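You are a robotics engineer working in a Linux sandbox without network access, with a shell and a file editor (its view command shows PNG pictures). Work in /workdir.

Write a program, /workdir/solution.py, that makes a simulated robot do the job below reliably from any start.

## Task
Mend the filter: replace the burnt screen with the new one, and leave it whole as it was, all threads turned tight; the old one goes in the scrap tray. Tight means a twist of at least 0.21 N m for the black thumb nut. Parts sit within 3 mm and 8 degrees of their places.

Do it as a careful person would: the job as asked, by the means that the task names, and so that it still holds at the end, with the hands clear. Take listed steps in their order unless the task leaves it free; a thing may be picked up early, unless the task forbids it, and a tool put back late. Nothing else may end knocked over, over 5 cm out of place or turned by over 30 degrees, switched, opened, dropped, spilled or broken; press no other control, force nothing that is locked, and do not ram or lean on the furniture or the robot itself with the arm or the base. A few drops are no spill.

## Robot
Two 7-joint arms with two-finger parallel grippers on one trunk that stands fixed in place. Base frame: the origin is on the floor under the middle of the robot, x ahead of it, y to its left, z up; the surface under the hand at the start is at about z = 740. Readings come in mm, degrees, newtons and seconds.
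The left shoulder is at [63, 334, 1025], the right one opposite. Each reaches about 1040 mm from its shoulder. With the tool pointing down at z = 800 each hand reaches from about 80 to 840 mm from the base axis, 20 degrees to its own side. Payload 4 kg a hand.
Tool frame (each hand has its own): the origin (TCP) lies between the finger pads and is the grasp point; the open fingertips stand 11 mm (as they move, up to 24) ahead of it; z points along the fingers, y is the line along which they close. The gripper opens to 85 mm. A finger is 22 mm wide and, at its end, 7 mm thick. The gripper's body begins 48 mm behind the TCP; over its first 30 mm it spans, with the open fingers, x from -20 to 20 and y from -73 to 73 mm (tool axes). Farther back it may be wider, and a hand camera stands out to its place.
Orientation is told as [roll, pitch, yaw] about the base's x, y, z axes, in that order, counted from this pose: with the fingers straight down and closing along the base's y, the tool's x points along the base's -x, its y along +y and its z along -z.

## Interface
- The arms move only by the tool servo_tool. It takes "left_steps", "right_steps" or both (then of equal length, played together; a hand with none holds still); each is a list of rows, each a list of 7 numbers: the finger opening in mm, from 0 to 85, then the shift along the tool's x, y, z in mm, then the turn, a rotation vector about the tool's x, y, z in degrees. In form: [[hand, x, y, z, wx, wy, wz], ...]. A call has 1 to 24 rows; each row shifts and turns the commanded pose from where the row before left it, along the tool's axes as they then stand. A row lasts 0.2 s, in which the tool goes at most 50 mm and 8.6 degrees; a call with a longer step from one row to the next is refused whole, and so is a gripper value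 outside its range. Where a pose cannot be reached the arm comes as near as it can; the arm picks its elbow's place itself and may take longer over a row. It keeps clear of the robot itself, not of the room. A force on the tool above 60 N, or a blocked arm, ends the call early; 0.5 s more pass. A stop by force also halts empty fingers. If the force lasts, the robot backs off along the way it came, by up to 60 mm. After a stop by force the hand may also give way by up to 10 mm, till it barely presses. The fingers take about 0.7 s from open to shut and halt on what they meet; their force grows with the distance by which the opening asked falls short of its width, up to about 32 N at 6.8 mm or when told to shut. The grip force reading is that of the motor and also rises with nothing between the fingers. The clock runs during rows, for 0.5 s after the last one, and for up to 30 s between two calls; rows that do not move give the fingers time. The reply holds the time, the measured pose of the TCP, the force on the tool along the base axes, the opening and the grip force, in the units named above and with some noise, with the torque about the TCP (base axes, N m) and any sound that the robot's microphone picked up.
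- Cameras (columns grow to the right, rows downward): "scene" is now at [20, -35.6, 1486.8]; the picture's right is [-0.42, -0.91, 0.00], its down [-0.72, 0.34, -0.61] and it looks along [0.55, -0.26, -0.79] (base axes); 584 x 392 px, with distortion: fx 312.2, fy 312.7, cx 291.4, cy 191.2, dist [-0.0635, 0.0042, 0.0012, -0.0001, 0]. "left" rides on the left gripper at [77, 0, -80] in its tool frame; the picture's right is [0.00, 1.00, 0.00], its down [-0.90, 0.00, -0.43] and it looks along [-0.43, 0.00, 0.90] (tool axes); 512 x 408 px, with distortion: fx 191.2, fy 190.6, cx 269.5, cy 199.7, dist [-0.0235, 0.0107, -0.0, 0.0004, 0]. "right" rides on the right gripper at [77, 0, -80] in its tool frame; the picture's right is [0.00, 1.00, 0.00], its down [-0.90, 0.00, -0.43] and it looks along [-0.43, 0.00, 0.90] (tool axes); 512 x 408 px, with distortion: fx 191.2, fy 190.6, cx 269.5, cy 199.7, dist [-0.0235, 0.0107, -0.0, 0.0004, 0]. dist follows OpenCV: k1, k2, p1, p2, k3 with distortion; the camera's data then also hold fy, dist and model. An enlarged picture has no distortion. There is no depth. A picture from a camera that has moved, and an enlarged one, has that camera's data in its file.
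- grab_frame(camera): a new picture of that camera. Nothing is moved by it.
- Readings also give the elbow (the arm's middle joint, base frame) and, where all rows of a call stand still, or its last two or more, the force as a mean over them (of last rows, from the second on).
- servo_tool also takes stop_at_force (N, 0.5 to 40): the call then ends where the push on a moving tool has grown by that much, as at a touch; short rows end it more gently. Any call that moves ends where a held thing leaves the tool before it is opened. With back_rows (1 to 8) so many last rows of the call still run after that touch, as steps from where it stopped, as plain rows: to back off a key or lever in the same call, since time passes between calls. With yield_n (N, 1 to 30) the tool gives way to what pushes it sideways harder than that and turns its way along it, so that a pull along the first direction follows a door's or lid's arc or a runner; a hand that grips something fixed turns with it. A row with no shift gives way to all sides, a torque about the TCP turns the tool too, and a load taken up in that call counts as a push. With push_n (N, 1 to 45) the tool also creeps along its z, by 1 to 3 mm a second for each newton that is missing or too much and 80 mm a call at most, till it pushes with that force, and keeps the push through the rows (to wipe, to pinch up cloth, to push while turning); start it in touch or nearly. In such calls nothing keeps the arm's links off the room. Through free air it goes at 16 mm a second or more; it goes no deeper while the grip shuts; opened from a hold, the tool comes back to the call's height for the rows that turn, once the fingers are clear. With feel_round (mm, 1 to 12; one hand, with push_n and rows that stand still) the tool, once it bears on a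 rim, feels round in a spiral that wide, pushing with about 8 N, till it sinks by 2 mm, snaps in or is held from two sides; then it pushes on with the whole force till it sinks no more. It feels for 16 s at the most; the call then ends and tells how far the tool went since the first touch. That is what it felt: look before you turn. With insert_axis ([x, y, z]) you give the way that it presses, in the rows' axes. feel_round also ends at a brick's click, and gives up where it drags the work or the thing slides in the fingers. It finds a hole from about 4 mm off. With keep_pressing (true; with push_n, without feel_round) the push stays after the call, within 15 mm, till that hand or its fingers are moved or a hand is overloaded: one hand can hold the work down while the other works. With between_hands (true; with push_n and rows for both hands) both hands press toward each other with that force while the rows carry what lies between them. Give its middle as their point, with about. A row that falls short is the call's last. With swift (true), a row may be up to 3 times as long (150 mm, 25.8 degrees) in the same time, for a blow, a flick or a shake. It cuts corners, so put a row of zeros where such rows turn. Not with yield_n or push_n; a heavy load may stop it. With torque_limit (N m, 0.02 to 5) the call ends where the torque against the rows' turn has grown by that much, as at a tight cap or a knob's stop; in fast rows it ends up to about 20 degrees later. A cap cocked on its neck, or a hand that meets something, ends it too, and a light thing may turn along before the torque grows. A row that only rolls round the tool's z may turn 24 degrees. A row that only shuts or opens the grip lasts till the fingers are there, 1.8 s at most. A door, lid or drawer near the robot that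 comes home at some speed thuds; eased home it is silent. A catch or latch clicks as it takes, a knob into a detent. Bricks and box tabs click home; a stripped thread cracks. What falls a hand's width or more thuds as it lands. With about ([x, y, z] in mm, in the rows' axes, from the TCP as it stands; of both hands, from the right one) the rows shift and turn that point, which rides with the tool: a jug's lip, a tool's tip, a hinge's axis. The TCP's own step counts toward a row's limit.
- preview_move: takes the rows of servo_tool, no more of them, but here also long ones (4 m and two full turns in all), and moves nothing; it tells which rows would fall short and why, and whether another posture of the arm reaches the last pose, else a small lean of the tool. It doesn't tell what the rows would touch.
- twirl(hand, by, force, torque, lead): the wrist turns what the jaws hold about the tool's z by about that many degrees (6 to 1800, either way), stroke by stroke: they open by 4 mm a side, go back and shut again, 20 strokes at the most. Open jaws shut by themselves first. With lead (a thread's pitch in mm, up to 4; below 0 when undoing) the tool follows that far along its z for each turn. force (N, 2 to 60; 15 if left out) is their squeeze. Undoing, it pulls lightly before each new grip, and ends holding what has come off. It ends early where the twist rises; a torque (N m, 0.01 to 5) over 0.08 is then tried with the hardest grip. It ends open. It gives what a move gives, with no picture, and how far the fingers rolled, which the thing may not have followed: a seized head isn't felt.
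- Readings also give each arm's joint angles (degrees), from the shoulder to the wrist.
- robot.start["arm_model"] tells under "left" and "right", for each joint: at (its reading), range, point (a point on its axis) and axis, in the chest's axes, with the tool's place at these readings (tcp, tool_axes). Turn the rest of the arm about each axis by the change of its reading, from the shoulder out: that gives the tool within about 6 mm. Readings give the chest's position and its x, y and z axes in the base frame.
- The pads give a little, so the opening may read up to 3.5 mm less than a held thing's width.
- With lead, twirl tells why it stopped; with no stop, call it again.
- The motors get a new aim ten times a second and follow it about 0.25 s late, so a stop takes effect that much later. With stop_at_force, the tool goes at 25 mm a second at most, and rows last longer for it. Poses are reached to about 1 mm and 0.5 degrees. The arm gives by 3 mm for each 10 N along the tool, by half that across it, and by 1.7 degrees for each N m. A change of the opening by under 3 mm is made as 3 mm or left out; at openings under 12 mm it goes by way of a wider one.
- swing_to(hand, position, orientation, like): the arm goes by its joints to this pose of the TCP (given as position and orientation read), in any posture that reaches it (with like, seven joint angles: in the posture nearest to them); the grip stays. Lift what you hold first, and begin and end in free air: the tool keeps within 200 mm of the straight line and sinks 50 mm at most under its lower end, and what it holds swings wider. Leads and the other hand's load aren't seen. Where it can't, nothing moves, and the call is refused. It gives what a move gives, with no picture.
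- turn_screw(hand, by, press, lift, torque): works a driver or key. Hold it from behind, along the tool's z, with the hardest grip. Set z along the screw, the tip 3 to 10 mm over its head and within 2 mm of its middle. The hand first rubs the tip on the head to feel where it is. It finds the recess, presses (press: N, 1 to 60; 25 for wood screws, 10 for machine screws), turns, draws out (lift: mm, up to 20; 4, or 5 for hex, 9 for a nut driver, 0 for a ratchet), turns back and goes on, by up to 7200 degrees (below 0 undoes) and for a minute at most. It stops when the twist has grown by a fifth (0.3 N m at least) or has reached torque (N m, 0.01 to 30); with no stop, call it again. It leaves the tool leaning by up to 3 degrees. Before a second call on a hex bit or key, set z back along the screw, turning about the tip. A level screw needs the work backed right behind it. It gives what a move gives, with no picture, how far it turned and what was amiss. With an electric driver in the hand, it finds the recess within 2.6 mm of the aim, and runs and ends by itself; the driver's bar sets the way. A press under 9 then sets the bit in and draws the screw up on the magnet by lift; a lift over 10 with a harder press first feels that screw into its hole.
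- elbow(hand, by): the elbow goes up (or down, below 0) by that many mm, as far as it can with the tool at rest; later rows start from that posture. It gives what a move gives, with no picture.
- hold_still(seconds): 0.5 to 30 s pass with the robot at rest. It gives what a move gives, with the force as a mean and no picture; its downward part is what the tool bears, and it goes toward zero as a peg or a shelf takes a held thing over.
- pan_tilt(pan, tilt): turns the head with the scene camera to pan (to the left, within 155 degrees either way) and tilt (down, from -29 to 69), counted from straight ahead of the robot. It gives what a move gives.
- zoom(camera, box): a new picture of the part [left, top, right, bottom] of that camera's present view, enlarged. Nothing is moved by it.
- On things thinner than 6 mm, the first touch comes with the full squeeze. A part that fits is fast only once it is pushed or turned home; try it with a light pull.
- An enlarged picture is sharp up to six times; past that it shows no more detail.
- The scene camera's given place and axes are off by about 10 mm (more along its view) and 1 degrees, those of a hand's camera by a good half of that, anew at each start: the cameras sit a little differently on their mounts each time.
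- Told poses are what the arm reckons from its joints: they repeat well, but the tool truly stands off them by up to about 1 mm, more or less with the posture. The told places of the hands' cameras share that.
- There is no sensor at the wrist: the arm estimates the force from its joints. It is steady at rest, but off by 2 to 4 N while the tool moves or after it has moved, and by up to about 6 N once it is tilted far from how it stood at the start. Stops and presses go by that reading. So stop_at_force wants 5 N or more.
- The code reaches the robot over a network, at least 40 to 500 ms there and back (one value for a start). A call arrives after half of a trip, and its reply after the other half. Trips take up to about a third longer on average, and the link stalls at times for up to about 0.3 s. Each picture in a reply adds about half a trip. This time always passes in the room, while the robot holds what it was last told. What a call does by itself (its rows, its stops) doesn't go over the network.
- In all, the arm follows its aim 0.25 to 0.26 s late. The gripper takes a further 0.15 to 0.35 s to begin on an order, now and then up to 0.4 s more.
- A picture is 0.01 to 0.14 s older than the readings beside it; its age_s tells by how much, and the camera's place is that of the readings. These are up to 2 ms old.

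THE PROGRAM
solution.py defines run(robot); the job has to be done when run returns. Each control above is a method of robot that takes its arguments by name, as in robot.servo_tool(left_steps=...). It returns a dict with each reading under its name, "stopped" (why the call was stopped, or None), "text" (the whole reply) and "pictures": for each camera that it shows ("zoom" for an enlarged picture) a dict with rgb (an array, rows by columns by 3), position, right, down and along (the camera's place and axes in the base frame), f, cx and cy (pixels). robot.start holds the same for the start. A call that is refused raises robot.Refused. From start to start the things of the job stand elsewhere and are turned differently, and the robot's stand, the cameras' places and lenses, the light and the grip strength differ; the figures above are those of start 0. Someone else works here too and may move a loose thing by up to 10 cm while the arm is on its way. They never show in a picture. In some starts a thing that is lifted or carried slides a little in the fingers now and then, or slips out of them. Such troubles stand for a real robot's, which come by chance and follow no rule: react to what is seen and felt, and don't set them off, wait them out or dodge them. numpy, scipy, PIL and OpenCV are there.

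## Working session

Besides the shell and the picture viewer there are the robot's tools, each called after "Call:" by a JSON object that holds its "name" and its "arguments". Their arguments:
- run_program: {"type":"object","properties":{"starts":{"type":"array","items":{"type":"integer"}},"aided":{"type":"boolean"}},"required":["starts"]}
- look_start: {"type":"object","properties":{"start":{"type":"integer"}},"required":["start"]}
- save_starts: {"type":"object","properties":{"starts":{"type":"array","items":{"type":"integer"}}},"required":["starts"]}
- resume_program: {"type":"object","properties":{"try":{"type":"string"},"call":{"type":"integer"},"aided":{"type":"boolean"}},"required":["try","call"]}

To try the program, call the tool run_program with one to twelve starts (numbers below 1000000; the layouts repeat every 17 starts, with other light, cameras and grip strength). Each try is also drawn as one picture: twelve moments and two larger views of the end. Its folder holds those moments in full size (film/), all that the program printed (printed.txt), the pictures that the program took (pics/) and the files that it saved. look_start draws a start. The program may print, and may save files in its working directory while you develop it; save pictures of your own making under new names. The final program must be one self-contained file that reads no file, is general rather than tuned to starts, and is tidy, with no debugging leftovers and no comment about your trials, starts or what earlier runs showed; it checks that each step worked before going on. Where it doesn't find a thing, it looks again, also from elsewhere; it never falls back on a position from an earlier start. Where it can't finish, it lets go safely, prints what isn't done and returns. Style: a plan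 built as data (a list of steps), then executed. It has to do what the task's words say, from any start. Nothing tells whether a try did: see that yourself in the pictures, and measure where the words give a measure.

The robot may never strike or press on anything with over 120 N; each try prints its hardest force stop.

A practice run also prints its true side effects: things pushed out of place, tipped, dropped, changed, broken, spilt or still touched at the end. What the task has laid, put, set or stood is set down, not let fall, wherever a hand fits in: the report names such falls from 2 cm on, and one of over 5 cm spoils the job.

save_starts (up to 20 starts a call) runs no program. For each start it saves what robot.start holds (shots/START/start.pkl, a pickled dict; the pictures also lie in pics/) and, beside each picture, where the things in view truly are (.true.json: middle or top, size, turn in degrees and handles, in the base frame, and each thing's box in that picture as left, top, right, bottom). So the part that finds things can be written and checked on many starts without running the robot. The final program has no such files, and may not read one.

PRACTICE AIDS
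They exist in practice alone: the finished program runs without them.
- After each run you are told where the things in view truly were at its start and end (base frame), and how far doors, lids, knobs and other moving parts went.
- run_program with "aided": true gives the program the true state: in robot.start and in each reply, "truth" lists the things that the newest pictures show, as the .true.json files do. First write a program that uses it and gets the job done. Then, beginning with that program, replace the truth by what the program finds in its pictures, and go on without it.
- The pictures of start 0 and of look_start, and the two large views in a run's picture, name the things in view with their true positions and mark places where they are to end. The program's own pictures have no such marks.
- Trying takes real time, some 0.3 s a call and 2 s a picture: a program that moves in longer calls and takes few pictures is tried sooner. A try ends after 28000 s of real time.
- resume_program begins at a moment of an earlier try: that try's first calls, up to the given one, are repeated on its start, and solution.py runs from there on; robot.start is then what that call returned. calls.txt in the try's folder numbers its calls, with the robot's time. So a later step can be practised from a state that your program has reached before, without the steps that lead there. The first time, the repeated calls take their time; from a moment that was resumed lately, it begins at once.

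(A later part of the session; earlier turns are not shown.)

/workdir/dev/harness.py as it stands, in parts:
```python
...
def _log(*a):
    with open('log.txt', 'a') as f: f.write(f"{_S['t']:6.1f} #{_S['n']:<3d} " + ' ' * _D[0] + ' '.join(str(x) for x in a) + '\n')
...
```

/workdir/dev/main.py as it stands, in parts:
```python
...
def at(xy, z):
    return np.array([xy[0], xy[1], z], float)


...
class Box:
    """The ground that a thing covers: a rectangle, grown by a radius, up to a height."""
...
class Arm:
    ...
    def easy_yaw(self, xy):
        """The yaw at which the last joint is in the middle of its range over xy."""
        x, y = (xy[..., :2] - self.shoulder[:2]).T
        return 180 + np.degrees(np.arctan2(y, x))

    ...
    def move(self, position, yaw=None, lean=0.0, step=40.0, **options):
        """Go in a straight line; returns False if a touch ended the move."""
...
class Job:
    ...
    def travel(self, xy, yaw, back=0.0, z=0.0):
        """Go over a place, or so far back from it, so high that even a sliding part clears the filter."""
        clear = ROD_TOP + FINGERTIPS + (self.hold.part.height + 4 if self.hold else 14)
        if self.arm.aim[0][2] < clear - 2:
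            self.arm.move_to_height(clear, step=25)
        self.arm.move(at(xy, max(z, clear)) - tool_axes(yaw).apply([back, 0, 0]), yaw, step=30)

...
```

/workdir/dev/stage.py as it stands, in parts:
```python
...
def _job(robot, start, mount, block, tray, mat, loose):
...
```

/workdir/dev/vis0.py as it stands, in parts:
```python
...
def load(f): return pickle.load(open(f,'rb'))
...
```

```bash
cd /workdir && sed -n 516,1033p dev/main.py
```

```text
@dataclass
class Hold:
    """How a part sits in the hand."""
    part: Part
    top: np.ndarray  # the middle of its top, in the tool frame
    lean: float = 0.0  # of the tool when the part is upright
    by_ends: float = 0.0  # if it lies across the fingers: 1 or -1, the side of the tool's y that its foot is on

    @classmethod
    def planned(cls, part, lean=0.0):
        rise = part.height - max(part.grip, lowest_grip(lean))
        return cls(part, tool_axes(0, lean).inv().apply([0, 0, rise]), lean)

    @property
    def width(self):
        return self.part.height if self.by_ends else 2 * self.part.radius

    @property
    def height(self):
        return 2 * self.part.radius if self.by_ends else self.part.height

    @property
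    def opening(self):
        return min(self.width + 2 * FINGER_GAP, 85.0)

    def tool_place(self, foot, yaw):
        """Where the TCP is when the part rests on foot."""
        return foot + (0, 0, self.height) - tool_axes(yaw, self.lean).apply(self.top)


def lying_grip(part, places, heading, lean):
    """The grip from which a quarter turn of the wrist stands a lying part up: Hold, TCP places and yaw."""
    upright, yaw = (lean + 90, heading + 180) if lean < 0 else (lean - 90, heading)
    inset = min(part.height - lowest_grip(upright) - 2, 14)
    top = toward(heading) * part.height / 2 + (0, 0, part.radius)
    position = at(top - toward(heading) * inset, max(part.radius, lowest_grip(lean)))
    return Hold(part, tool_axes(yaw, lean).inv().apply(top - position), upright), places + position, yaw


def end_grip(part, places, heading, side):
    """The grip on a lying part's ends: Hold, TCP places and yaw."""
    height = lowest_grip(0) + 1
    hold = Hold(part, np.array([0, 0, height - 2 * part.radius]), by_ends=side)
    return hold, places + (0, 0, height), heading + 90 * side


class Job:
    def __init__(self, robot):
        self.robot = robot
        self.arm = Arm(robot, "right")
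        self.mat = self.block = self.tray = None  # Boxes
        self.loose = {}  # the last known foot of each part that is off the filter
        self.yaws = {}  # with which the parts were set down
        self.hold = None

    # ------------------------------------------------------------------ getting about

    def travel(self, xy, yaw, back=0.0, z=0.0):
        """Go over a place, or so far back from it, so high that even a sliding part clears the filter."""
        clear = ROD_TOP + FINGERTIPS + (self.hold.part.height + 4 if self.hold else 14)
        if self.arm.aim[0][2] < clear - 2:
            self.arm.move_to_height(clear, step=25)
        self.arm.move(at(xy, max(z, clear)) - tool_axes(yaw).apply([back, 0, 0]), yaw, step=30)

    def other_parts(self, part):
        return [Box(foot[:2], radius=other.radius, top=foot[2] + other.height)
                for other, foot in self.loose.items() if other is not part]

    def obstacles(self, part):
        """What is on the mat besides a part."""
        stack = Box(self.block.centre, radius=BELL.radius, top=THREAD_START + NUT.height)
        return self.other_parts(part) + [stack, replace(self.block, size=(PORT_SPAN, BLOCK_SIZE[1])), self.tray]

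    def room(self, hold, positions, yaw, lean=0.0):
        """For each place of the TCP: how far the hand stays from other things, less any strain on the arm."""
        axes, balls = tool_axes(yaw, lean), hand_balls(hold.opening)
        points = positions[:, None] + axes.apply(balls[:, :3])
        open_ground = Box(self.mat.centre - (200, 0), np.add(self.mat.size, (400, 0)), radius=20)
        walls = [(abs(box.gap(points)) if box is self.tray else box.gap(points), box.top)
                 for box in self.obstacles(hold.part)] + [(-open_ground.gap(points), CLUTTER_TOP)]
        gaps = [np.where(points[..., 2] > top, np.hypot(np.maximum(gap, 0), points[..., 2] - top), gap)
                for gap, top in walls]
        room = np.minimum((np.min(gaps, axis=0) - balls[:, 3]).min(1), 25)
        twist = np.maximum(abs(wrap(yaw - self.arm.easy_yaw(positions))) - 120, 0)
        return room - 5 * (twist + np.linalg.norm(self.arm.overreach(positions, axes), axis=1))

    def best_yaw(self, hold, feet):
        """For each place of a part's foot: the roomiest yaw to hold it with, and that room."""
        def room(yaw):
            now = self.room(hold, hold.tool_place(feet, yaw), yaw, hold.lean)
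            if hold.by_ends:
                heading = yaw - 90 * hold.by_ends
                later = [self.room(*lying_grip(hold.part, feet, heading, lean), lean) for lean in LYING_LEANS]
                now = np.minimum(now, np.max(later, axis=0))
            return now - 0.02 * abs(wrap(yaw - self.yaws.get(hold.part, self.arm.easy_yaw(feet))))

        yaws = np.arange(0.0, 360.0, 15.0)
        rooms = np.array([room(yaw) for yaw in yaws])
        return yaws[rooms.argmax(0)], rooms.max(0)

    def floor(self, xy):
        """The height of what a part stands on at xy."""
        if self.tray and self.tray.gap(xy) < 0:
            return TRAY_FLOOR
        return BLOCK_Z if self.block.gap(xy) < 0 else MAT_Z

    # ------------------------------------------------------------------ finding things

    def overviews(self):
        """Pictures of the whole mat, each from another place."""
        for shift, turn in (((0, 0), 0), ((0, 80), -50), ((0, -80), 50), ((-70, 0), 0)):
            xy = self.mat.centre + shift
            self.travel(xy, 180 + turn, back=15, z=1040)
            yield self.arm.look(around(self.mat.centre, 0.62 * max(self.mat.size), MAT_Z))

    def scan(self, *shapes, avoid=()):
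        """The likeliest places of shapes on the mat, each as a Box."""
        avoid = list(avoid)

        def allowed(xy):
            return np.all([self.mat.gap(xy) < 40] + [box.gap(xy) > 0 for box in avoid], axis=0)

        for view in self.overviews():
            for shape in shapes:
                grain = 1.0 if len(shape.turns) == 1 else 2.0
                score, place, turn = search(view, shape, self.mat.centre, max(self.mat.size) / 2 + 40, grain, allowed)
                if score > 0.3:
                    yield Box(place[:2], turn=turn)
                    avoid.append(Box(place[:2], radius=12))

    def find_box(self, name, shape, known):
        """Stand over the block or the tray. Returns its place and turn, and the picture."""
        for guess in chain([known] if known else [], self.scan(shape)):
            xy = guess.centre
            for _ in range(3):
                self.travel(xy, self.arm.easy_yaw(xy), STAND_OFF)
                view = self.arm.look(np.vstack([around(xy, 75, shape.heights[0]), around(xy, 15, ROD_TOP)]))
                score, place, turn = search(view, shape, xy, 30, 1.2)
                if score < 0.35:
                    break
                if np.linalg.norm(place[:2] - xy) < 8:
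                    return place[:2], turn, view
                xy = place[:2]
        raise Trouble(f"the {name} is not to be seen")

    def find_tray(self):
        xy, turn, _ = self.find_box("scrap tray", TRAY, self.tray)
        self.tray = Box(xy, TRAY_SIZE, turn, top=TRAY_RIM)

    def find_filter(self):
        """Stand over the filter and measure its block. Returns the picture."""
        xy, turn, view = self.find_box("filter", BLOCK, self.block)
        pose, _ = fit(lambda p: [(view, placed(BLOCK.outline, at(p, BLOCK_Z), about("z", p[2])))],
                      [*xy, turn], [3, 3, 3], (3, 1.5, 0.8))
        self.block = Box(pose[:2], BLOCK_SIZE, pose[2], top=BLOCK_Z)
        return view

    def find_rod(self):
        """The place of the rod's bare tip."""
        self.find_filter()
        view = self.arm.look(around(self.block.centre, 10, ROD_TOP))
        xy, _ = fit(lambda p: [(view, placed(circle(ROD_TIP), at(p, ROD_TOP), about("z", 0)))],
                    self.block.centre, [0.7, 0.7], (1.0, 0.6, 0.4))
        return xy

    def foot_on_rod(self, part):
        """The middle of a part's foot on the rod, or None if it is not there."""
        steep = self.find_filter()
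        rod = self.block.centre
        self.travel(rod, self.arm.easy_yaw(rod))
        slant = self.arm.look(around(rod, part.radius + 12, part.seat, ROD_TOP + NUT.height))
        score, top, _ = search(slant, top_of(part, np.arange(part.seat - 2, ROD_TOP + 2, 2)), rod, 1.5, 0.5)
        top, share = fit(lambda p: [(view, edges(part, p, view.eye)) for view in (steep, slant)],
                         at(rod, top[2]), [0.7, 0.7, 3], (2, 1, 0.6))
        return top - (0, 0, part.height) if score > 0.3 and share > 0.4 else None

    def sight(self, part, xy):
        """Look from above for a loose part near xy. Returns a Sighting, or None."""
        for back in (STAND_OFF, 0, STAND_OFF):
            place = at(xy, self.floor(xy))
            self.travel(xy, self.best_yaw(Hold.planned(part), place[None])[0][0], back)
            view = self.arm.look(around(xy, 55, place[2], place[2] + part.height))
            seen = standing_in(view, part, place) or lying_in(view, part, place)
            if seen and np.linalg.norm(seen.place[:2] - xy) < 10:
                return seen
            if seen:
                xy = seen.place[:2]
        return None

    def find_part(self, part):
        """Stand over a loose part, wherever it has got to. Returns a Sighting."""
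        last = self.loose.get(part, self.block.centre)[:2]
        shapes = top_of(part, [MAT_Z]), side_of(part, MAT_Z), top_of(part, [BLOCK_Z])
        for guess in chain([Box(last)], self.scan(*shapes, avoid=self.other_parts(part))):
            seen = self.sight(part, guess.centre)
            if not seen:
                continue
            self.loose[part] = seen.place
            if seen.heading is not None:  # a part falls with its top away from where its foot was
                seen.heading += 180 * (toward(seen.heading)[:2] @ (seen.place[:2] - last) < 0)
                self.loose[part] = seen.place - FOOT_HINT * toward(seen.heading)
            return seen
        raise Trouble(f"the {part.name} is not to be seen")

    def check_hold(self):
        """Measure how the part sits in the hand, as it may have slid; returns whether that worked."""
        part = self.hold.part
        position, axes = self.arm.pose
        top = position + axes.apply(self.hold.top)
        foot, slack = top[2] - part.height, FINGERTIPS - self.hold.top[2]
        view = self.arm.look(around(top, part.radius + 9, top[2], foot - slack))
        position = view.told_eye - axes.apply(CAMERA)

        def model(p):
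            tilt = axes * about("y", -p[3]) * tool_axes(0).inv()
            return [(view, edges(part, position + axes.apply(p[:3]), view.eye, tilt))]

        shape = top_of(part, foot + np.arange(-slack, 12))
        hold, least = None, 0.45
        for span, spread in ((0, [0.3, 0.5, 3, 0.1]), (10, [4, 1, 4, 6])):  # slid along its axis, or anyhow
            _, seen, _ = search(view, shape, top, span, 0.5)
            values, share = fit(model, np.r_[axes.inv().apply(seen - position), self.hold.lean], spread, (2, 1, 0.6))
            if share > least:
                hold, least = Hold(part, values[:3], values[3]), share + 0.15
        self.hold = hold or self.hold
        return hold is not None

    # ------------------------------------------------------------------ taking and putting

    def descend(self, position, yaw, lean=0.0):
        """Go over a place and down to it, where nothing should be in the way."""
        self.arm.move(at(position, self.arm.aim[0][2]), yaw, lean)
        if not self.arm.move(position, yaw, lean, stop_at_force=9):
            raise Setback("something is in the hand's way")

    def grip(self, hold, top):
        self.arm.set_opening(0)
        if abs(self.arm.width - hold.width) > 4:
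            raise Setback(f"what the fingers hold is not the {hold.part.name}")
        position, axes = self.arm.pose
        self.hold = replace(hold, top=axes.inv().apply(top - position) * (1, 0, 1))

    def release(self):
        self.arm.set_opening(self.hold.opening)
        self.hold = None

    def reach_on_rod(self, part, foot):
        self.arm.opening = Hold.planned(part).opening
        self.descend(foot + (0, 0, part.grip), self.arm.easy_yaw(foot))

    def take(self, part):
        foot = None if part in self.loose else self.foot_on_rod(part)
        if foot is not None:
            return self.take_from_filter(part, foot)
        seen = self.find_part(part)
        return self.take_standing(part, seen) if seen.heading is None else self.take_lying(part, seen)

    def take_from_filter(self, part, foot):
        if part is NUT:
            self.unscrew(foot)
        else:
            self.reach_on_rod(part, foot)
            self.grip(Hold.planned(part), foot + (0, 0, part.height))
        if not self.arm.move_to_height(ROD_TOP + FINGERTIPS + part.height + 4, stop_at_force=15):
            self.release()
            raise Setback(f"the {part.name} sticks on the rod")

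    def unscrew(self, foot):
        for _ in range(8):
            self.reach_on_rod(NUT, foot)
            if "come off" in self.arm.twirl(-1800):
                self.hold = Hold.planned(NUT)
                return
            self.arm.set_opening(Hold.planned(NUT).opening)
            foot = self.foot_on_rod(NUT)
            if foot is None:
                raise Setback("the thumb nut has left the rod")
        raise Trouble("the thumb nut does not come off")

    def take_standing(self, part, seen):
        """Grip a part from above; the hand leans only if it does not reach the part otherwise."""
        easy = self.arm.easy_yaw(seen.place)
        for lean in (0, 15, 30):
            hold = Hold.planned(part, lean)
            if not self.arm.overreach(hold.tool_place(seen.place, easy), tool_axes(easy, lean)).any():
                break
        yaw = self.best_yaw(hold, seen.place[None])[0][0]
        top = seen.place + (0, 0, part.height)
        self.arm.opening = hold.opening
        self.descend(top + (0, 0, FINGERTIPS + 12), yaw, lean)
        near = self.arm.look(around(top, part.radius + 12, top[2], seen.place[2]))
        score, again, _ = search(near, top_of(part, [seen.place[2]]), top, 10, 0.4)
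        if score < 0.4 or np.linalg.norm(again - top) > 3:
            raise Setback(f"the {part.name} is not where it was")
        top, _ = fit(lambda p: [(view, edges(part, p, view.eye)) for view in (seen.view, near)],
                     top, [2, 2, 1], (1.5, 1, 0.6))
        self.descend(hold.tool_place(at(top, seen.place[2]), yaw), yaw, lean)
        self.grip(hold, top)

    def take_lying(self, part, seen):
        """Grip a fallen part so as to stand it up or, for want of room, to lay it on free ground first."""
        grips = [(*lying_grip(part, seen.place[None], seen.heading, lean), lean) for lean in LYING_LEANS]
        grips += [(*end_grip(part, seen.place[None], seen.heading, side), 0.0) for side in (-1, 1)]
        hold, (position,), yaw, lean = max(grips, key=lambda grip: min(self.room(*grip)[0], 1 if grip[0].by_ends else 8))
        self.arm.opening = hold.opening
        self.travel(seen.place, yaw)
        self.descend(position, yaw, lean)
        self.grip(hold, position + tool_axes(yaw, lean).apply(hold.top))

    def set_down(self, foot, yaw):
        """Let the held part down on foot, and let go."""
        self.arm.move(at(self.hold.tool_place(foot, yaw), self.arm.aim[0][2]), yaw, self.hold.lean)
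        if not self.hold.by_ends:
            self.check_hold()
        hold = self.hold
        place = hold.tool_place(foot, yaw)
        self.descend(place + (0, 0, 8), yaw, hold.lean)
        if self.arm.lower(place[2] - OVERTRAVEL, force=6, step=1.5) < place[2] - OVERTRAVEL + 2:
            raise Setback(f"the {hold.part.name} meets no ground")
        self.release()
        self.loose[hold.part] = foot + FOOT_HINT * hold.by_ends * toward(yaw + 90)
        self.yaws[hold.part] = yaw
        self.arm.move_to_height(foot[2] + hold.height + FINGERTIPS + 12, step=20)

    def put_on_mat(self):
        part = self.hold.part
        places = grid(self.mat.centre, 18, 10.0).reshape(-1, 2)
        places = places[(self.mat.gap(places) < -part.radius - 20)
                        & (np.linalg.norm(places - self.arm.shoulder[:2], axis=1) < REACH - 60)]
        feet = np.c_[places, np.full(len(places), MAT_Z)]
        yaws, room = self.best_yaw(self.hold, feet)
        gaps = np.min([box.gap(places) for box in self.obstacles(part)], axis=0) - part.radius
        merit = room + 4 * np.minimum(room - 5, 0) + np.minimum(gaps, 55) - 0.03 * np.linalg.norm(places - self.block.centre, axis=1)
        for _ in range(5):
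            best = merit.argmax()
            self.travel(places[best], yaws[best], STAND_OFF)
            view = self.arm.look(around(places[best], 60, MAT_Z))
            patch = grid(places[best], 20, 2.0)
            near = (np.linalg.norm(patch - places[best], axis=2) < part.radius + 16)
            if coloured(view.plan(patch, MAT_Z), "green")[near].mean() > 0.93:
                return self.set_down(feet[best], yaws[best])
            merit[np.linalg.norm(places - places[best], axis=1) < 40] = -np.inf
        raise Trouble("there is no free place on the mat")

    def put_in_tray(self):
        self.find_tray()
        foot = at(self.tray.centre, TRAY_FLOOR)
        self.set_down(foot, self.best_yaw(self.hold, foot[None])[0][0])

    def put_on_filter(self):
        part = self.hold.part
        rest = THREAD_START if part is NUT else part.seat
        for _ in range(2):
            if self.hold.by_ends or abs(self.hold.lean) > 8:
                break
            rod = self.find_rod()
            yaw = self.arm.easy_yaw(rod)
            self.travel(rod, yaw)
            if not self.check_hold():
                break
            for foot in (ROD_TOP + 9, ROD_TOP + 4):
                self.descend(self.hold.tool_place(at(rod, foot), yaw), yaw, self.hold.lean)
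            if self.slide_down(self.hold.tool_place(at(rod, rest), yaw)[2]):
                self.loose.pop(part, None)
                if part is NUT:
                    self.arm.twirl(1800, torque=TWIST)
                return self.release()
        self.put_on_mat()
        raise Setback(f"the {part.name} needs a new grip")

    def slide_down(self, z):
        """Lower the held part over the rod; returns whether it came to rest at the TCP height z."""
        for _ in range(3):
            if self.arm.lower(z - OVERTRAVEL, force=10, step=2.5) < z + 3:
                return True
            down = self.arm.aim[1].inv().apply([0, 0, -1]).tolist()
            self.arm.play([np.zeros(6)] * 3, push_n=10, feel_round=3, insert_axis=down)
            if self.arm.pose[0][2] < z + 3:
                return True
        return False

    # ------------------------------------------------------------------ the steps

    def rest_left_arm(self):
        Arm(self.robot, "left").move(np.array(LEFT_REST))

    def find_mat(self):
        for head in (None, (-12, 52), (-40, 52), (15, 52), (-12, 35)):
            if head:
                self.robot.pan_tilt(pan=head[0], tilt=head[1])
            view = View(self.robot.grab_frame(camera="scene")["pictures"]["scene"])
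            self.mat = mat_in(view, np.array([600.0, -100.0]), 500)
            if self.mat and min(self.mat.size) > 280:
                return
        raise Trouble("the mat is not to be seen")

    def calibrate(self):
        """Find the hand camera's mount error from pictures of the filter taken all round it."""
        for self.block in self.scan(BLOCK):
            for _ in range(2):
                if self.calibrate_at(self.block):
                    return
        raise Trouble("the filter is not to be seen")

    def calibrate_at(self, block):
        nut_top = NUT.seat + NUT.height
        shape = top_of(NUT, NUT.seat + np.arange(-20, 21, 4))
        views, pixels = [], []
        self.arm.mount = np.zeros(6)
        for turn, z, back, aside in ((-90, 950, 20, 0), (-90, 905, 0, 20), (0, 905, 45, -25),
                                     (0, 930, 0, 25), (90, 905, 0, 0), (90, 940, 45, -25)):
            yaw = self.arm.easy_yaw(block.centre) + turn
            self.travel(at(block.centre, 0) + tool_axes(yaw).apply([0, aside, 0]), yaw, back, z)
            view = self.arm.look(np.vstack([around(block.centre, 75, BLOCK_Z), around(block.centre, 35, nut_top)]))
            score, top, _ = search(view, shape, block.centre, 35, 0.6)
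            if score < 0.35:
                return False
            views.append(view)
            pixels.append(view.project(top))
        spread = np.array([4, 4, 8, 0.5, 0.5, 0.5])

        def misses(p):
            seen = [view.remount(p).project(at(p[6:], nut_top)) for view in views]
            return np.r_[(np.array(seen) - pixels).ravel() / 2, p[:6] / spread]

        rough = least_squares(misses, np.r_[np.zeros(6), block.centre], loss="soft_l1").x
        _, _, turn = search(views[0].remount(rough), BLOCK, rough[6:], 6, 1.2)

        def model(p):
            outline = placed(BLOCK.outline, at(p[6:], BLOCK_Z), about("z", p[8]))
            return [(view.remount(p), np.hstack([outline, edges(NUT, at(p[6:], nut_top), view.eye)]))
                    for view in views]

        values, share = fit(model, np.r_[rough, turn], np.r_[spread, 3, 3, 3], (4, 3, 1.5, 1, 0.7))
        self.arm.mount = values[:6]
        self.block = Box(values[6:8], BLOCK_SIZE, values[8], top=BLOCK_Z)
        return share > 0.55

    def take_stock(self):
        self.mat = mat_in(next(self.overviews()), self.mat.centre, 260) or self.mat
        self.find_tray()
        self.find_part(NEW)

    def transfer(self, part, goal):
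        """Bring a part from wherever it is to the mat, the tray or the filter."""
        put = {"mat": self.put_on_mat, "tray": self.put_in_tray, "filter": self.put_on_filter}[goal]
        for _ in range(8):
            try:
                if not self.hold:
                    self.take(part)
                put()
                if self.arrived(part, goal):
                    return
            except Setback:
                self.recover(part)
        raise Trouble(f"the {part.name} could not be brought to the {goal}")

    def arrived(self, part, goal):
        if goal == "filter":
            foot = self.foot_on_rod(part)
            return foot is not None and foot[2] < (THREAD_START if part is NUT else part.seat + 2)
        seen = self.find_part(part)
        return goal == "mat" or self.tray.gap(seen.place) < 0

    def recover(self, part):
        """Unless the part is still held, open the hand and note where the part is likely to be."""
        if self.hold:
            if self.arm.grips_something():
                return
            xy = self.arm.pose[0][:2]
            self.loose.pop(part, None)
            if np.linalg.norm(xy - self.block.centre) > 20:
                self.loose[part] = at(xy, self.floor(xy))
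        self.hold = None
        self.arm.set_opening(max(self.arm.opening, Hold.planned(part).opening))

    def tighten(self):
        """Turn the nut down, until it is seen on its seat and then holds against the twist."""
        for _ in range(10):
            foot = self.foot_on_rod(NUT)
            if foot is None:
                raise Trouble("the thumb nut is not on the rod")
            self.reach_on_rod(NUT, foot)
            firm = "rose to the torque" in self.arm.twirl(1800, torque=TWIST)
            self.arm.set_opening(Hold.planned(NUT).opening)
            if firm and foot[2] < NUT.seat + 2:
                return
        raise Trouble("the thumb nut does not come tight on its seat")

    def withdraw(self):
        self.travel(self.arm.aim[0], self.arm.yaw, z=1000)

    def let_go(self):
        """Stand anything that is held on the mat, and take the open hand up."""
        try:
            if self.hold:
                self.put_on_mat()
        except (Trouble, self.robot.Refused) as trouble:
            print(f"The {self.hold.part.name} could not be stood on the mat: {trouble}.")
        try:
            self.arm.set_opening(85.0)
            self.hold = None
            self.withdraw()
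        except (Trouble, self.robot.Refused) as trouble:
            print(f"The hand could not be taken clear: {trouble}.")


def run(robot):
    job = Job(robot)
    for index, (_, method, *arguments) in enumerate(PLAN):
        try:
            getattr(job, method)(*arguments)
        except (Trouble, robot.Refused) as trouble:
            job.let_go()
            print(f"Stopped: {trouble}. Not done: {'; '.join(step[0] for step in PLAN[index:])}.")
            return
    print("The new screen is in, the thumb nut is tight, and the burnt screen is in the scrap tray.")
```

```bash
cd /workdir && cat dev/harness.py dev/stage.py dev/t1.py tmp/ed.py tmp/lg.sh; ls runs/014_start1 runs/014_start1/film; tail -60 runs/014_start1/log.txt
```

```text
# ======================================================================= development harness
import functools, time as _time, traceback, pickle
np.set_printoptions(precision=2, suppress=True, linewidth=250)
_LOG = []; _D = [0]; _S = {'t': 0, 'n': 0, 'truth': {}, 'last': None, 'pics': []}
_NAMES = {'black thumb nut': 'nut', 'filter bell': 'bell', 'screen retainer': 'ring', 'burnt screen': 'old', 'new screen': 'new', 'glue filter base': 'base', 'scrap tray': 'tray'}
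def _log(*a):
    with open('log.txt', 'a') as f: f.write(f"{_S['t']:6.1f} #{_S['n']:<3d} " + ' ' * _D[0] + ' '.join(str(x) for x in a) + '\n')
def _fmt(x):
    if isinstance(x, Part): return x.name
    if isinstance(x, View): return 'view'
    if isinstance(x, Sighting): return f'seen{x.place}/{x.heading}'
    if isinstance(x, Hold): return f'hold({x.part.name},{x.top},{x.lean:.1f},{x.by_ends})'
    if isinstance(x, Shape): return 'shape:' + x.colour
    if isinstance(x, Box): return f'Box{x.centre}/{x.turn:.0f}'
    if isinstance(x, (float, np.floating)): return f'{x:.2f}'
    if isinstance(x, (tuple, list)): return '(' + ', '.join(_fmt(k) for k in x) + ')'
    if callable(x): return 'fn'
    return str(x)
def _trace(fn, name, enter=True):
    @functools.wraps(fn)
    def w(*a, **k):
        args = ', '.join(_fmt(x) for x in a if not isinstance(x, (Job, Arm)))[:110]
        if enter: _log('>', name, args)
        _D[0] += 1
        try: r = fn(*a, **k)
        except Exception as e:
            _D[0] -= 1; _log('!', name, type(e).__name__, e); raise
        _D[0] -= 1
        if name == 'check_hold': _log('< hold', r, a[0].hold.top, round(a[0].hold.lean, 2))
        elif name == 'grip': _log('< hold', a[0].hold.top)
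        elif name == 'find_rod': _log('< tip', r, 'vs block', r - a[0].block.centre)
        elif not enter or (r is not None and not isinstance(r, View)): _log('<', name, '' if enter else args, '->', _fmt(r))
        return r
    return w
for _n, _f in list(vars(Job).items()):
    if callable(_f) and _n not in ('__init__', 'travel', 'obstacles', 'best_yaw', 'floor', 'overviews', 'scan', 'descend', 'find_box', 'take', 'room', 'other_parts'):
        setattr(Job, _n, _trace(_f, _n))
search = _trace(search, 'search', False); fit = _trace(fit, 'fit', False)
_look = Arm.look
def _look2(self, pts):
    v = _look(self, pts); _S['pics'].append((_S['n'], self.mount.copy(), np.median(self.shifts, axis=0))); pickle.dump(_S['pics'], open('looks.pkl', 'wb')); return v
Arm.look = _look2
class _Proxy:
    def __init__(s, r): s._r = r; _S['last'] = r.start
    def __getattr__(s, n):
        f = getattr(s._r, n)
        if n in ('start', 'Refused'): return f
        def call(**k):
            _S['n'] += 1
            r = f(**k); _S['t'] = r.get('time', _S['t'])
            if 'right_position' in r:
                _S['last'] = r
                o = {a: b for a, b in k.items() if 'steps' not in a and a != 'hand'}
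                if o or r['stopped'] or r.get('heard') or n != 'servo_tool' or VERBOSE:
                    _log('.', n, o, r['right_position'], r['right_orientation'], 'F', r['right_force'], 'w', r['right_width'], 'j', r['right_joint angles'][3:], (r['stopped'] or '')[-110:] if n != 'servo_tool' or 'as was asked' not in (r['stopped'] or '') else 'TOUCH', r.get('heard') or '', r['text'].split('head pan')[1].split('\n')[1:] if n == 'twirl' or 'feel_round' in k else '')
            elif r.get('truth'):
                l = _S['last']; ax = about('xyz', l['right_orientation']) * tool_axes(0); out = []
                for t in r['truth']:
                    if t['name'] in _NAMES and 'centre' in t:
                        rel = ax.inv().apply(np.array(t['centre']) - l['right_position']); old = _S['truth'].get(t['name'])
                        held = l['right_width'] < 47 and l['right_grasp_force'] > 10 and np.linalg.norm(rel) < 40
                        if held or old is None or np.linalg.norm(np.array(old['centre']) - t['centre']) > 1.8 or abs(old['tilt'] - t['tilt']) > 2:
                            out.append(f"{_NAMES[t['name']]} {t['centre']} yaw {t['yaw']} tilt {t['tilt']} foot {t['foot_top_z'][0]}" + (f' HELD {rel}' if held else '')); _S['truth'][t['name']] = t
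                if out: _log('T', ' | '.join(out))
            return r
        return call
VERBOSE = False
_run = run
def run(robot):
    t0 = _time.time()
    try: _run(_Proxy(robot))
    except Exception:
        _log(traceback.format_exc()); print(traceback.format_exc()[-700:])
    _log('real', _time.time() - t0)

# ----- staging for resumed tries
def _job(robot, start, mount, block, tray, mat, loose):
    class R:
        def __getattr__(s, n): return first if n == 'start' else getattr(robot, n)
    first = pickle.load(open(f'/workdir/shots/{start}/start.pkl', 'rb'))
    job = Job(R()); a = job.arm
    a.reading = robot.hold_still(seconds=0.5); a.aim = a.pose; a.mount = np.array(mount); a.opening = 50
    job.block = Box(np.array(block[:2]), BLOCK_SIZE, block[2], top=BLOCK_Z); job.tray = Box(np.array(tray[:2]), TRAY_SIZE, tray[2], top=TRAY_RIM)
    job.mat = mat; job.loose = {p: np.array(v, float) for p, v in loose.items()}
    return job
def _job1(robot):
    job = _job(robot, 1, [-0.27, 1.67, 4.97, 0.14, 0.22, -0.28], [715.8, -238.4, 75.3], [579, -256, 87], Box(np.array([690, -155.5]), (340, 340)),
               {NEW: [673, -42, 741], NUT: [640, -126, 741], RETAINER: [581, -155, 741], BELL: [561, -76, 741], BURNT: [579, -255, 745]})
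    job.mat = mat_in(next(job.overviews()), job.mat.centre, 260); _log('mat', job.mat)
    return job
VERBOSE = True
def _run(robot):
    job = _job1(robot)
    job.transfer(NEW, 'filter')
    _S['truth'].clear(); job.arm.look(around(job.block.centre, 80, 780))
s=open('/workdir/dev/main.py').read()
def rep(a,b):
    global s
    assert s.count(a)==1,(s.count(a),a)
    s=s.replace(a,b)
def between(a,b,new):
    global s
    assert s.count(a)==1,(s.count(a),a)
    i=s.index(a); j=s.index(b,i); s=s[:i]+new+s[j:]
def save(): open('/workdir/dev/main.py','w').write(s)
awk "/$2/{f=1} f" /workdir/runs/$1/log.txt | grep -v "< search\|< fit\|> sight\|< sight\|> release\|> find_\|< find_filter\|> put_on\|> grip" | sed 's/servo_tool//; s/stop_at_force/saf/; s/  */ /g' | cut -c1-150 | head -${3:-60}
runs/014_start1:
calls.txt
film
film.png
log.txt
looks.pkl
pics
printed.txt
solution.py

runs/014_start1/film:
00_396s.png
01_418s.png
02_418s.png
03_444s.png
04_444s.png
05_468s.png
06_468s.png
07_493s.png
08_493s.png
09_520s.png
10_520s.png
11_528s.png
 496.0 #58       < fit fn, [23.4  -0.14  3.01 59.97], (4, 1, 4, 6), (2, 1, 0.60) -> ([24.3  -0.09  1.53 59.24], 0.96)
 496.0 #58      < hold True [24.47 -0.09  1.32] 59.94
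 497.3 #59      . servo_tool {} [666.3, -77.8, 944.2] [0.7, 59.9, -104.2] F [2.6, -0.5, -0.7] w 29.6 j [85.1, -45.0, 39.6, 110.2]   
 504.3 #60      . servo_tool {'stop_at_force': 9} [665.9, -71.9, 790.1] [2.3, 59.2, -102.2] F [-0.7, -1.9, -2.3] w 29.6 j [84.9, -45.2, 29.2, 126.3] (right hand): the arm was blocked (upper arm on something outside); the commanded pose is now the measured one  
 504.3 #60     ! set_down Setback something is in the hand's way
 504.3 #60    ! put_on_mat Setback something is in the hand's way
 504.3 #60   ! put_on_filter Setback something is in the hand's way
 504.3 #60   > recover new screen
 505.9 #61    . hold_still {'seconds': 1.0} [665.3, -67.7, 793.4] [3.6, 59.5, -100.6] F [3.2, 1.2, -0.7] w 29.6 j [85.1, -45.0, 28.8, 126.9]   
 505.9 #61   > put_on_filter 
 505.9 #61    > put_on_mat 
 507.0 #62     . servo_tool {} [664.1, -68.3, 804.2] [2.7, 59.3, -102.0] F [1.7, -2.4, -0.1] w 29.6 j [85.9, -45.2, 28.6, 125.2] (right hand): the arm was blocked (upper arm on something outside); the commanded pose is now the measured one  
 507.0 #62    ! put_on_mat Setback stopped in row 3 (right hand): the arm was blocked (upper arm on something outside); the commanded pose is now the measured one
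 507.0 #62   ! put_on_filter Setback stopped in row 3 (right hand): the arm was blocked (upper arm on something outside); the commanded pose is now the measured one
 507.0 #62   > recover new screen
 508.6 #63    . hold_still {'seconds': 1.0} [663.5, -67.0, 806.2] [2.7, 59.6, -101.8] F [2.1, 0.1, 2.2] w 29.6 j [85.9, -45.2, 28.7, 125.2]   
 508.6 #63   > put_on_filter 
 508.6 #63    > put_on_mat 
 509.7 #64     . servo_tool {} [662.9, -67.6, 815.1] [2.6, 59.4, -102.1] F [1.7, -1.1, 0.5] w 29.6 j [86.6, -45.3, 28.5, 124.4] (right hand): the arm was blocked (upper arm on something outside); the commanded pose is now the measured one  
 509.7 #64    ! put_on_mat Setback stopped in row 2 (right hand): the arm was blocked (upper arm on something outside); the commanded pose is now the measured one
 509.7 #64   ! put_on_filter Setback stopped in row 2 (right hand): the arm was blocked (upper arm on something outside); the commanded pose is now the measured one
 509.7 #64   > recover new screen
 511.3 #65    . hold_still {'seconds': 1.0} [662.5, -67.1, 815.2] [2.6, 59.4, -102.1] F [1.9, -0.6, 0.2] w 29.6 j [86.6, -45.2, 28.6, 124.3]   
 511.3 #65   > put_on_filter 
 511.3 #65    > put_on_mat 
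 513.4 #66     . servo_tool {} [661.8, -67.8, 945.4] [2.6, 59.4, -102.1] F [1.5, -2.5, -0.4] w 29.6 j [86.0, -43.7, 37.5, 109.8]   
 515.8 #67     . servo_tool {} [658.3, -108.8, 944.5] [0.0, 0.1, -104.9] F [-0.4, 1.0, -0.7] w 29.6 j [46.2, -0.8, 83.1, 55.3]   
 515.8 #68     T new [659.0, -106.0, 931.0] yaw 57.0 tilt 60 foot 904.0 HELD [ 2.86 -0.04 13.51]
 515.8 #68     > set_down [670.  -65.5 741. ], 255.00
 518.3 #69      . servo_tool {} [666.9, -78.6, 944.2] [0.0, 60.0, -105.0] F [1.9, -1.4, -0.2] w 29.6 j [84.9, -44.8, 39.7, 109.8]   
 518.3 #69      > check_hold 
 518.3 #70       T new [670.0, -66.0, 940.0] yaw 66.0 tilt 0 foot 915.0 HELD [ 2.85 -0.27 13.33]
 518.3 #70       < search view, shape:dull, [670.28 -65.65 964.73], 0, 0.50 -> (0.99, [670.28 -65.65 965.06], 0.00)
 518.3 #70       < fit fn, [24.72 -0.23  1.2  59.94], (0.30, 0.50, 3, 0.10), (2, 1, 0.60) -> ([24.63 -0.12  1.41 59.92], 0.97)
 518.3 #70       < search view, shape:dull, [670.28 -65.65 964.73], 10, 0.50 -> (0.99, [670.78 -64.65 963.06], 0.00)
 518.3 #70       < fit fn, [23.53 -0.    3.15 59.94], (4, 1, 4, 6), (2, 1, 0.60) -> ([24.48 -0.13  1.57 59.31], 0.93)
 518.3 #70      < hold True [24.63 -0.12  1.41] 59.92
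 519.6 #71      . servo_tool {} [666.7, -78.4, 944.3] [-0.1, 59.9, -105.0] F [2.0, -1.4, -0.1] w 29.6 j [84.9, -44.8, 39.7, 109.7]   
 526.6 #72      . servo_tool {'stop_at_force': 9} [666.1, -68.8, 797.9] [2.7, 59.7, -101.5] F [3.3, -0.4, -0.3] w 29.6 j [84.8, -44.9, 29.6, 125.9] (right hand): the arm was blocked (upper arm on something outside); the commanded pose is now the measured one  
 526.6 #72     ! set_down Setback something is in the hand's way
 526.6 #72    ! put_on_mat Setback something is in the hand's way
 526.6 #72   ! put_on_filter Setback something is in the hand's way
 526.6 #72   > recover new screen
 528.2 #73    . hold_still {'seconds': 1.0} [665.7, -69.6, 796.8] [2.5, 59.4, -101.8] F [2.1, -1.9, -0.3] w 29.6 j [85.0, -44.8, 29.2, 125.5]   
 528.2 #73  ! transfer Trouble the new screen could not be brought to the filter
 528.2 #73  Traceback (most recent call last):
  File "solution.py", line 1106, in run
    try: _run(_Proxy(robot))
         ~~~~^^^^^^^^^^^^^^^
  File "solution.py", line 1129, in _run
    job.transfer(NEW, 'filter')
    ~~~~~~~~~~~~^^^^^^^^^^^^^^^
  File "solution.py", line 1060, in w
    try: r = fn(*a, **k)
             ~~^^^^^^^^^
  File "solution.py", line 972, in transfer
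    raise Trouble(f"the {part.name} could not be brought to the {goal}")
<run_path>.Trouble: the new screen could not be brought to the filter

 528.2 #73  real 236.91648650169373
```

View /workdir/runs/014_start1/film.png

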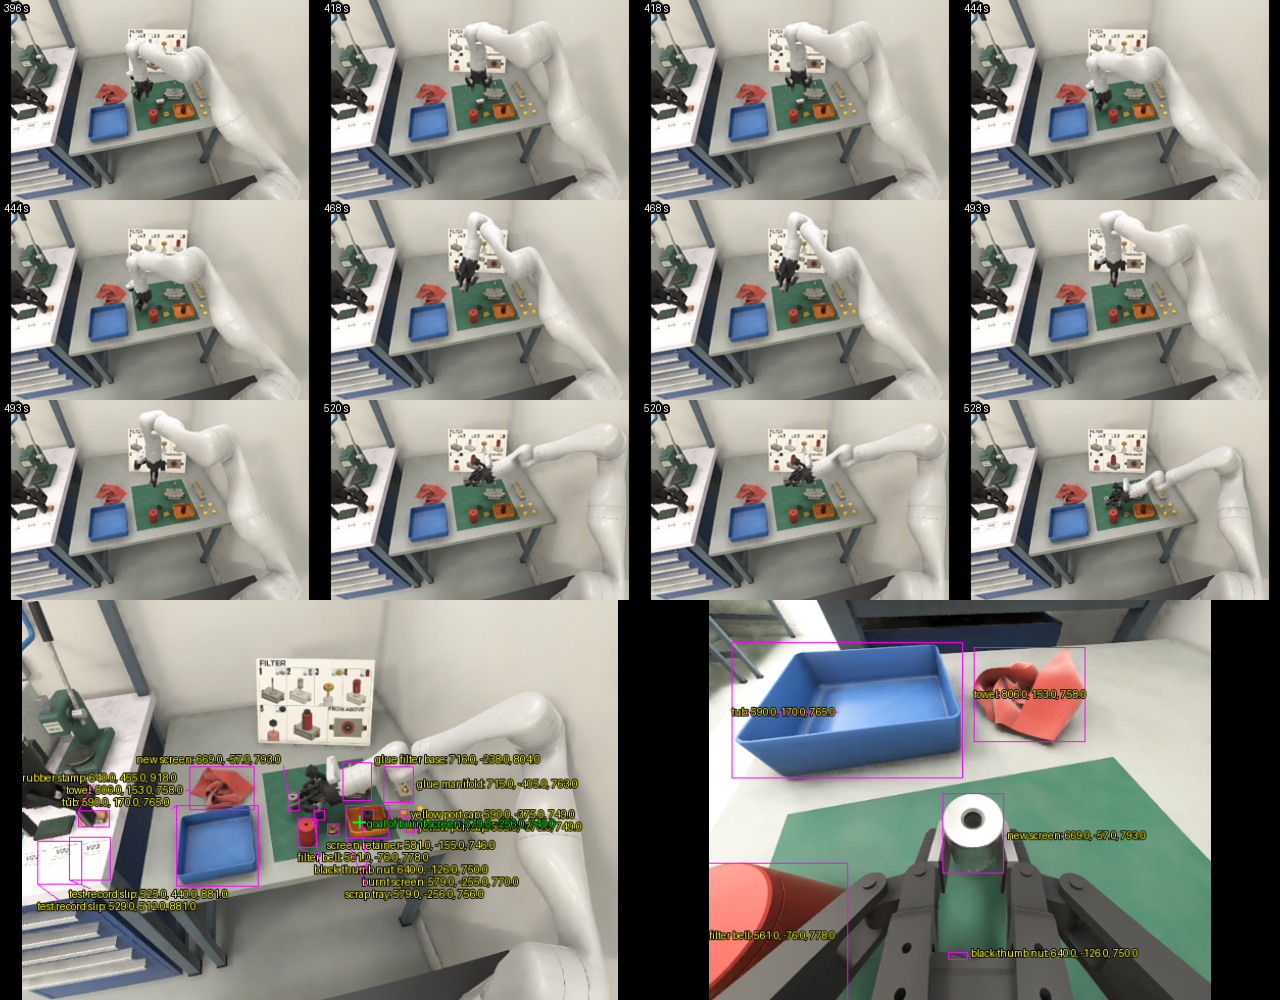

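```bash
cd /workdir && python -c "
import pickle,numpy as np
s=pickle.load(open('shots/1/start.pkl','rb'))
print(s['arm_model']['right'])
print(s['right_joint angles'], s['right_elbow'], s['chest position'], s['chest axes'])
"; tail -25 runs/014_start1/calls.txt | cut -c1-200; cat runs/014_start1/printed.txt | tail -20
```

```text
{'at': [39.85, 26.31, 72.16, 88.94, -25.18, 83.1, -146.37], 'range': [[-175.0, 175.0], [-126.0, 126.0], [-175.0, 175.0], [2.0, 145.0], [-175.0, 175.0], [-117.0, 117.0], [-175.0, 175.0]], 'point': [[60.0, -330.0, -128.4], [63.4, -334.1, 0.0], [139.1, -279.3, 188.6], [213.6, -214.5, 374.5], [388.9, -324.1, 346.9], [476.6, -382.1, 334.3], [476.9, -382.0, 166.9]], 'axis': [[0.0, 0.0, 1.0], [-0.6408, 0.7677, 0.0], [-0.3403, -0.284, -0.8964], [0.4587, 0.782, -0.422], [-0.827, 0.5494, 0.1192], [0.5534, 0.8329, 0.0005], [-0.0011, 0.0001, 1.0]], 'slides': [False, False, False, False, False, False, False], 'tcp': [477.1, -382.0, 24.8], 'tool_axes': [[-1.0, -0.0005, -0.0011], [-0.0005, 1.0, -0.0001], [0.0011, -0.0001, -1.0]]}
[39.8, 26.3, 72.2, 88.9, -25.2, 83.1, -146.4] [214.0, -215.1, 1399.0] [0.0, 0.0, 1024.9] [[1.0, -0.0002, 0.0], [0.0002, 1.0, 0.0], [0.0, 0.0, 1.0]]
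175 484.0 s hold_still
176 485.1 s servo_tool
177 486.7 s hold_still
178 487.8 s servo_tool
179 489.4 s hold_still
180 491.1 s servo_tool
181 493.5 s servo_tool
182 493.6 s zoom
183 496.0 s servo_tool
184 496.1 s zoom
185 497.3 s servo_tool
186 504.3 s servo_tool
187 505.9 s hold_still
188 507.0 s servo_tool
189 508.6 s hold_still
190 509.7 s servo_tool
191 511.3 s hold_still
192 513.4 s servo_tool
193 515.8 s servo_tool
194 515.9 s zoom
195 518.3 s servo_tool
196 518.4 s zoom
197 519.6 s servo_tool
198 526.6 s servo_tool
199 528.2 s hold_still
Traceback (most recent call last):
  File "solution.py", line 1106, in run
    try: _run(_Proxy(robot))
         ~~~~^^^^^^^^^^^^^^^
  File "solution.py", line 1129, in _run
    job.transfer(NEW, 'filter')
    ~~~~~~~~~~~~^^^^^^^^^^^^^^^
  File "solution.py", line 1060, in w
    try: r = fn(*a, **k)
             ~~^^^^^^^^^
  File "solution.py", line 972, in transfer
    raise Trouble(f"the {part.name} could not be brought to the {goal}")
<run_path>.Trouble: the new screen could not be brought to the filter
```

```bash
cd /workdir && sed -i "s/'j', r\['right_joint angles'\]\[3:\],/'j', r['right_joint angles'], 'E', r['right_elbow'],/" dev/harness.py && cat > dev/t2.py <<'EOF'
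def _run(robot):
    job = _job(robot, 1, [-0.27, 1.67, 4.97, 0.14, 0.22, -0.28], [715.8, -238.4, 75.3], [579, -256, 87], Box(np.array([690, -155.5]), (340, 340)), {})
    a = job.arm
    xy = np.array([670., -70.])
    easy = a.easy_yaw(xy)
    for lift in (False, True):
        for d in (0, -45, 30):
            _log('#### d', d, 'lift', lift)
            job.travel(xy, easy + d, z=960)
            for lean in (20, 40, 60):
                a.move(at(xy, 960), easy + d, lean)
                if lift:
                    a.reading = robot.elbow(hand='right', by=100); _log(a.reading['text'][-200:].replace('\n', ' | '))
            a.move(at(xy, 900))
            a.move(at(xy, 960))
            job.travel(xy, easy + d, z=960)
EOF
cat dev/main.py dev/harness.py dev/stage.py dev/t2.py > solution.py
```

```text
(no output)
```

Call:
{"name": "resume_program", "arguments": {"try": "011_start1", "call": 126, "aided": true}}

```text
start 1: the program ran to its end; ended at 430 s after 20 calls; force stops 0; side effects: none; picture: runs/015_start1/film.png
truly, at the start (base frame, mm): glue filter base middle [716.0, -238.0, 804.0], turned -105.0 degrees; new screen middle [673.0, -42.0, 766.0], turned -82.0 degrees; filter bell middle [716.0, -238.0, 815.0], turned -105.0 degrees; black thumb nut middle [716.0, -238.0, 862.0], turned -105.0 degrees; scrap tray top [579.0, -256.0, 745.0], turned -93.0 degrees; yellow port cap middle [535.0, -375.0, 749.0], turned -90.0 degrees; yellow port cap middle [535.0, -430.0, 749.0], turned -90.0 degrees; yellow port cap middle [590.0, -375.0, 749.0], turned -90.0 degrees; yellow port cap middle [590.0, -430.0, 749.0], turned -90.0 degrees; scrap tray middle [579.0, -256.0, 756.0], turned -93.0 degrees; tub middle [590.0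, 170.0, 765.0], turned -90.0 degrees; glue manifold middle [715.0, -405.0, 763.0], turned 180.0 degrees; towel middle [806.0, 153.0, 758.0], its own corners [[789.0, 156.0, 741.0], [780.0, 84.0, 743.0], [758.0, 94.0, 749.0], [826.0, 267.0, 741.0]], 24% lying open
truly, at the end (base frame, mm): glue filter base middle [716.0, -238.0, 804.0], turned -105.0 degrees; new screen middle [680.0, -138.0, 756.0], turned -177.0 degrees; screen retainer middle [581.0, -155.0, 746.0], turned -38.0 degrees; filter bell middle [561.0, -76.0, 778.0], turned -98.0 degrees; black thumb nut middle [640.0, -126.0, 750.0], turned -128.0 degrees; burnt screen middle [579.0, -255.0, 770.0], turned -68.0 degrees; scrap tray top [579.0, -256.0, 745.0], turned -93.0 degrees; test record slip middle [525.0, 440.0, 881.0], its own corners [[475.0, 474.0, 880.0], [475.0, 406.0, 881.0], [575.0, 406.0, 880.0], [575.0, 474.0, 880.0]], 100% lying open; scrap tray middle [579.0, -256.0, 756.0], turned -93.0 degrees; tub middle [590.0, 170.0, 765.0], turned -90.0 degrees; towel middle [806.0, 153.0, 758.0], its own corners [[789.0, 156.0, 741.0], [780.0, 84.0, 743.0], [758.0, 94.0, 749.0], [826.0, 267.0, 741.0]], 24% lying open; test record slip middle [529.0, 512.0, 881.0], its own corners [[479.0, 546.0, 880.0], [479.0, 478.0, 880.0], [579.0, 478.0, 880.0], [579.0, 546.0, 880.0]], 100% lying open; rubber stamp middle [640.0, 455.0, 918.0], turned -90.0 degrees; test record slip middle [525.0, 584.0, 881.0], its own corners [[475.0, 618.0, 880.0], [475.0, 550.0, 880.0], [575.0, 550.0, 880.0], [575.0, 618.0, 880.0]], 100% lying open; yellow port cap middle [590.0, -375.0, 749.0], turned -90.0 degrees; yellow port cap middle [535.0, -375.0, 749.0], turned -90.0 degrees
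Traceback (most recent call last):
  File "solution.py", line 1106, in run
    try: _run(_Proxy(robot))
         ~~~~^^^^^^^^^^^^^^^
  File "solution.py", line 1137, in _run
    a.move(at(xy, 960), easy + d, lean)
    ~~~~~~^^^^^^^^^^^^^^^^^^^^^^^^^^^^^
  File "solution.py", line 440, in move
    raise Setback(stopped)
<run_path>.Setback: stopped in row 4 (right hand): the arm was blocked (upper arm on something outside); the commanded pose is now the measured one
```

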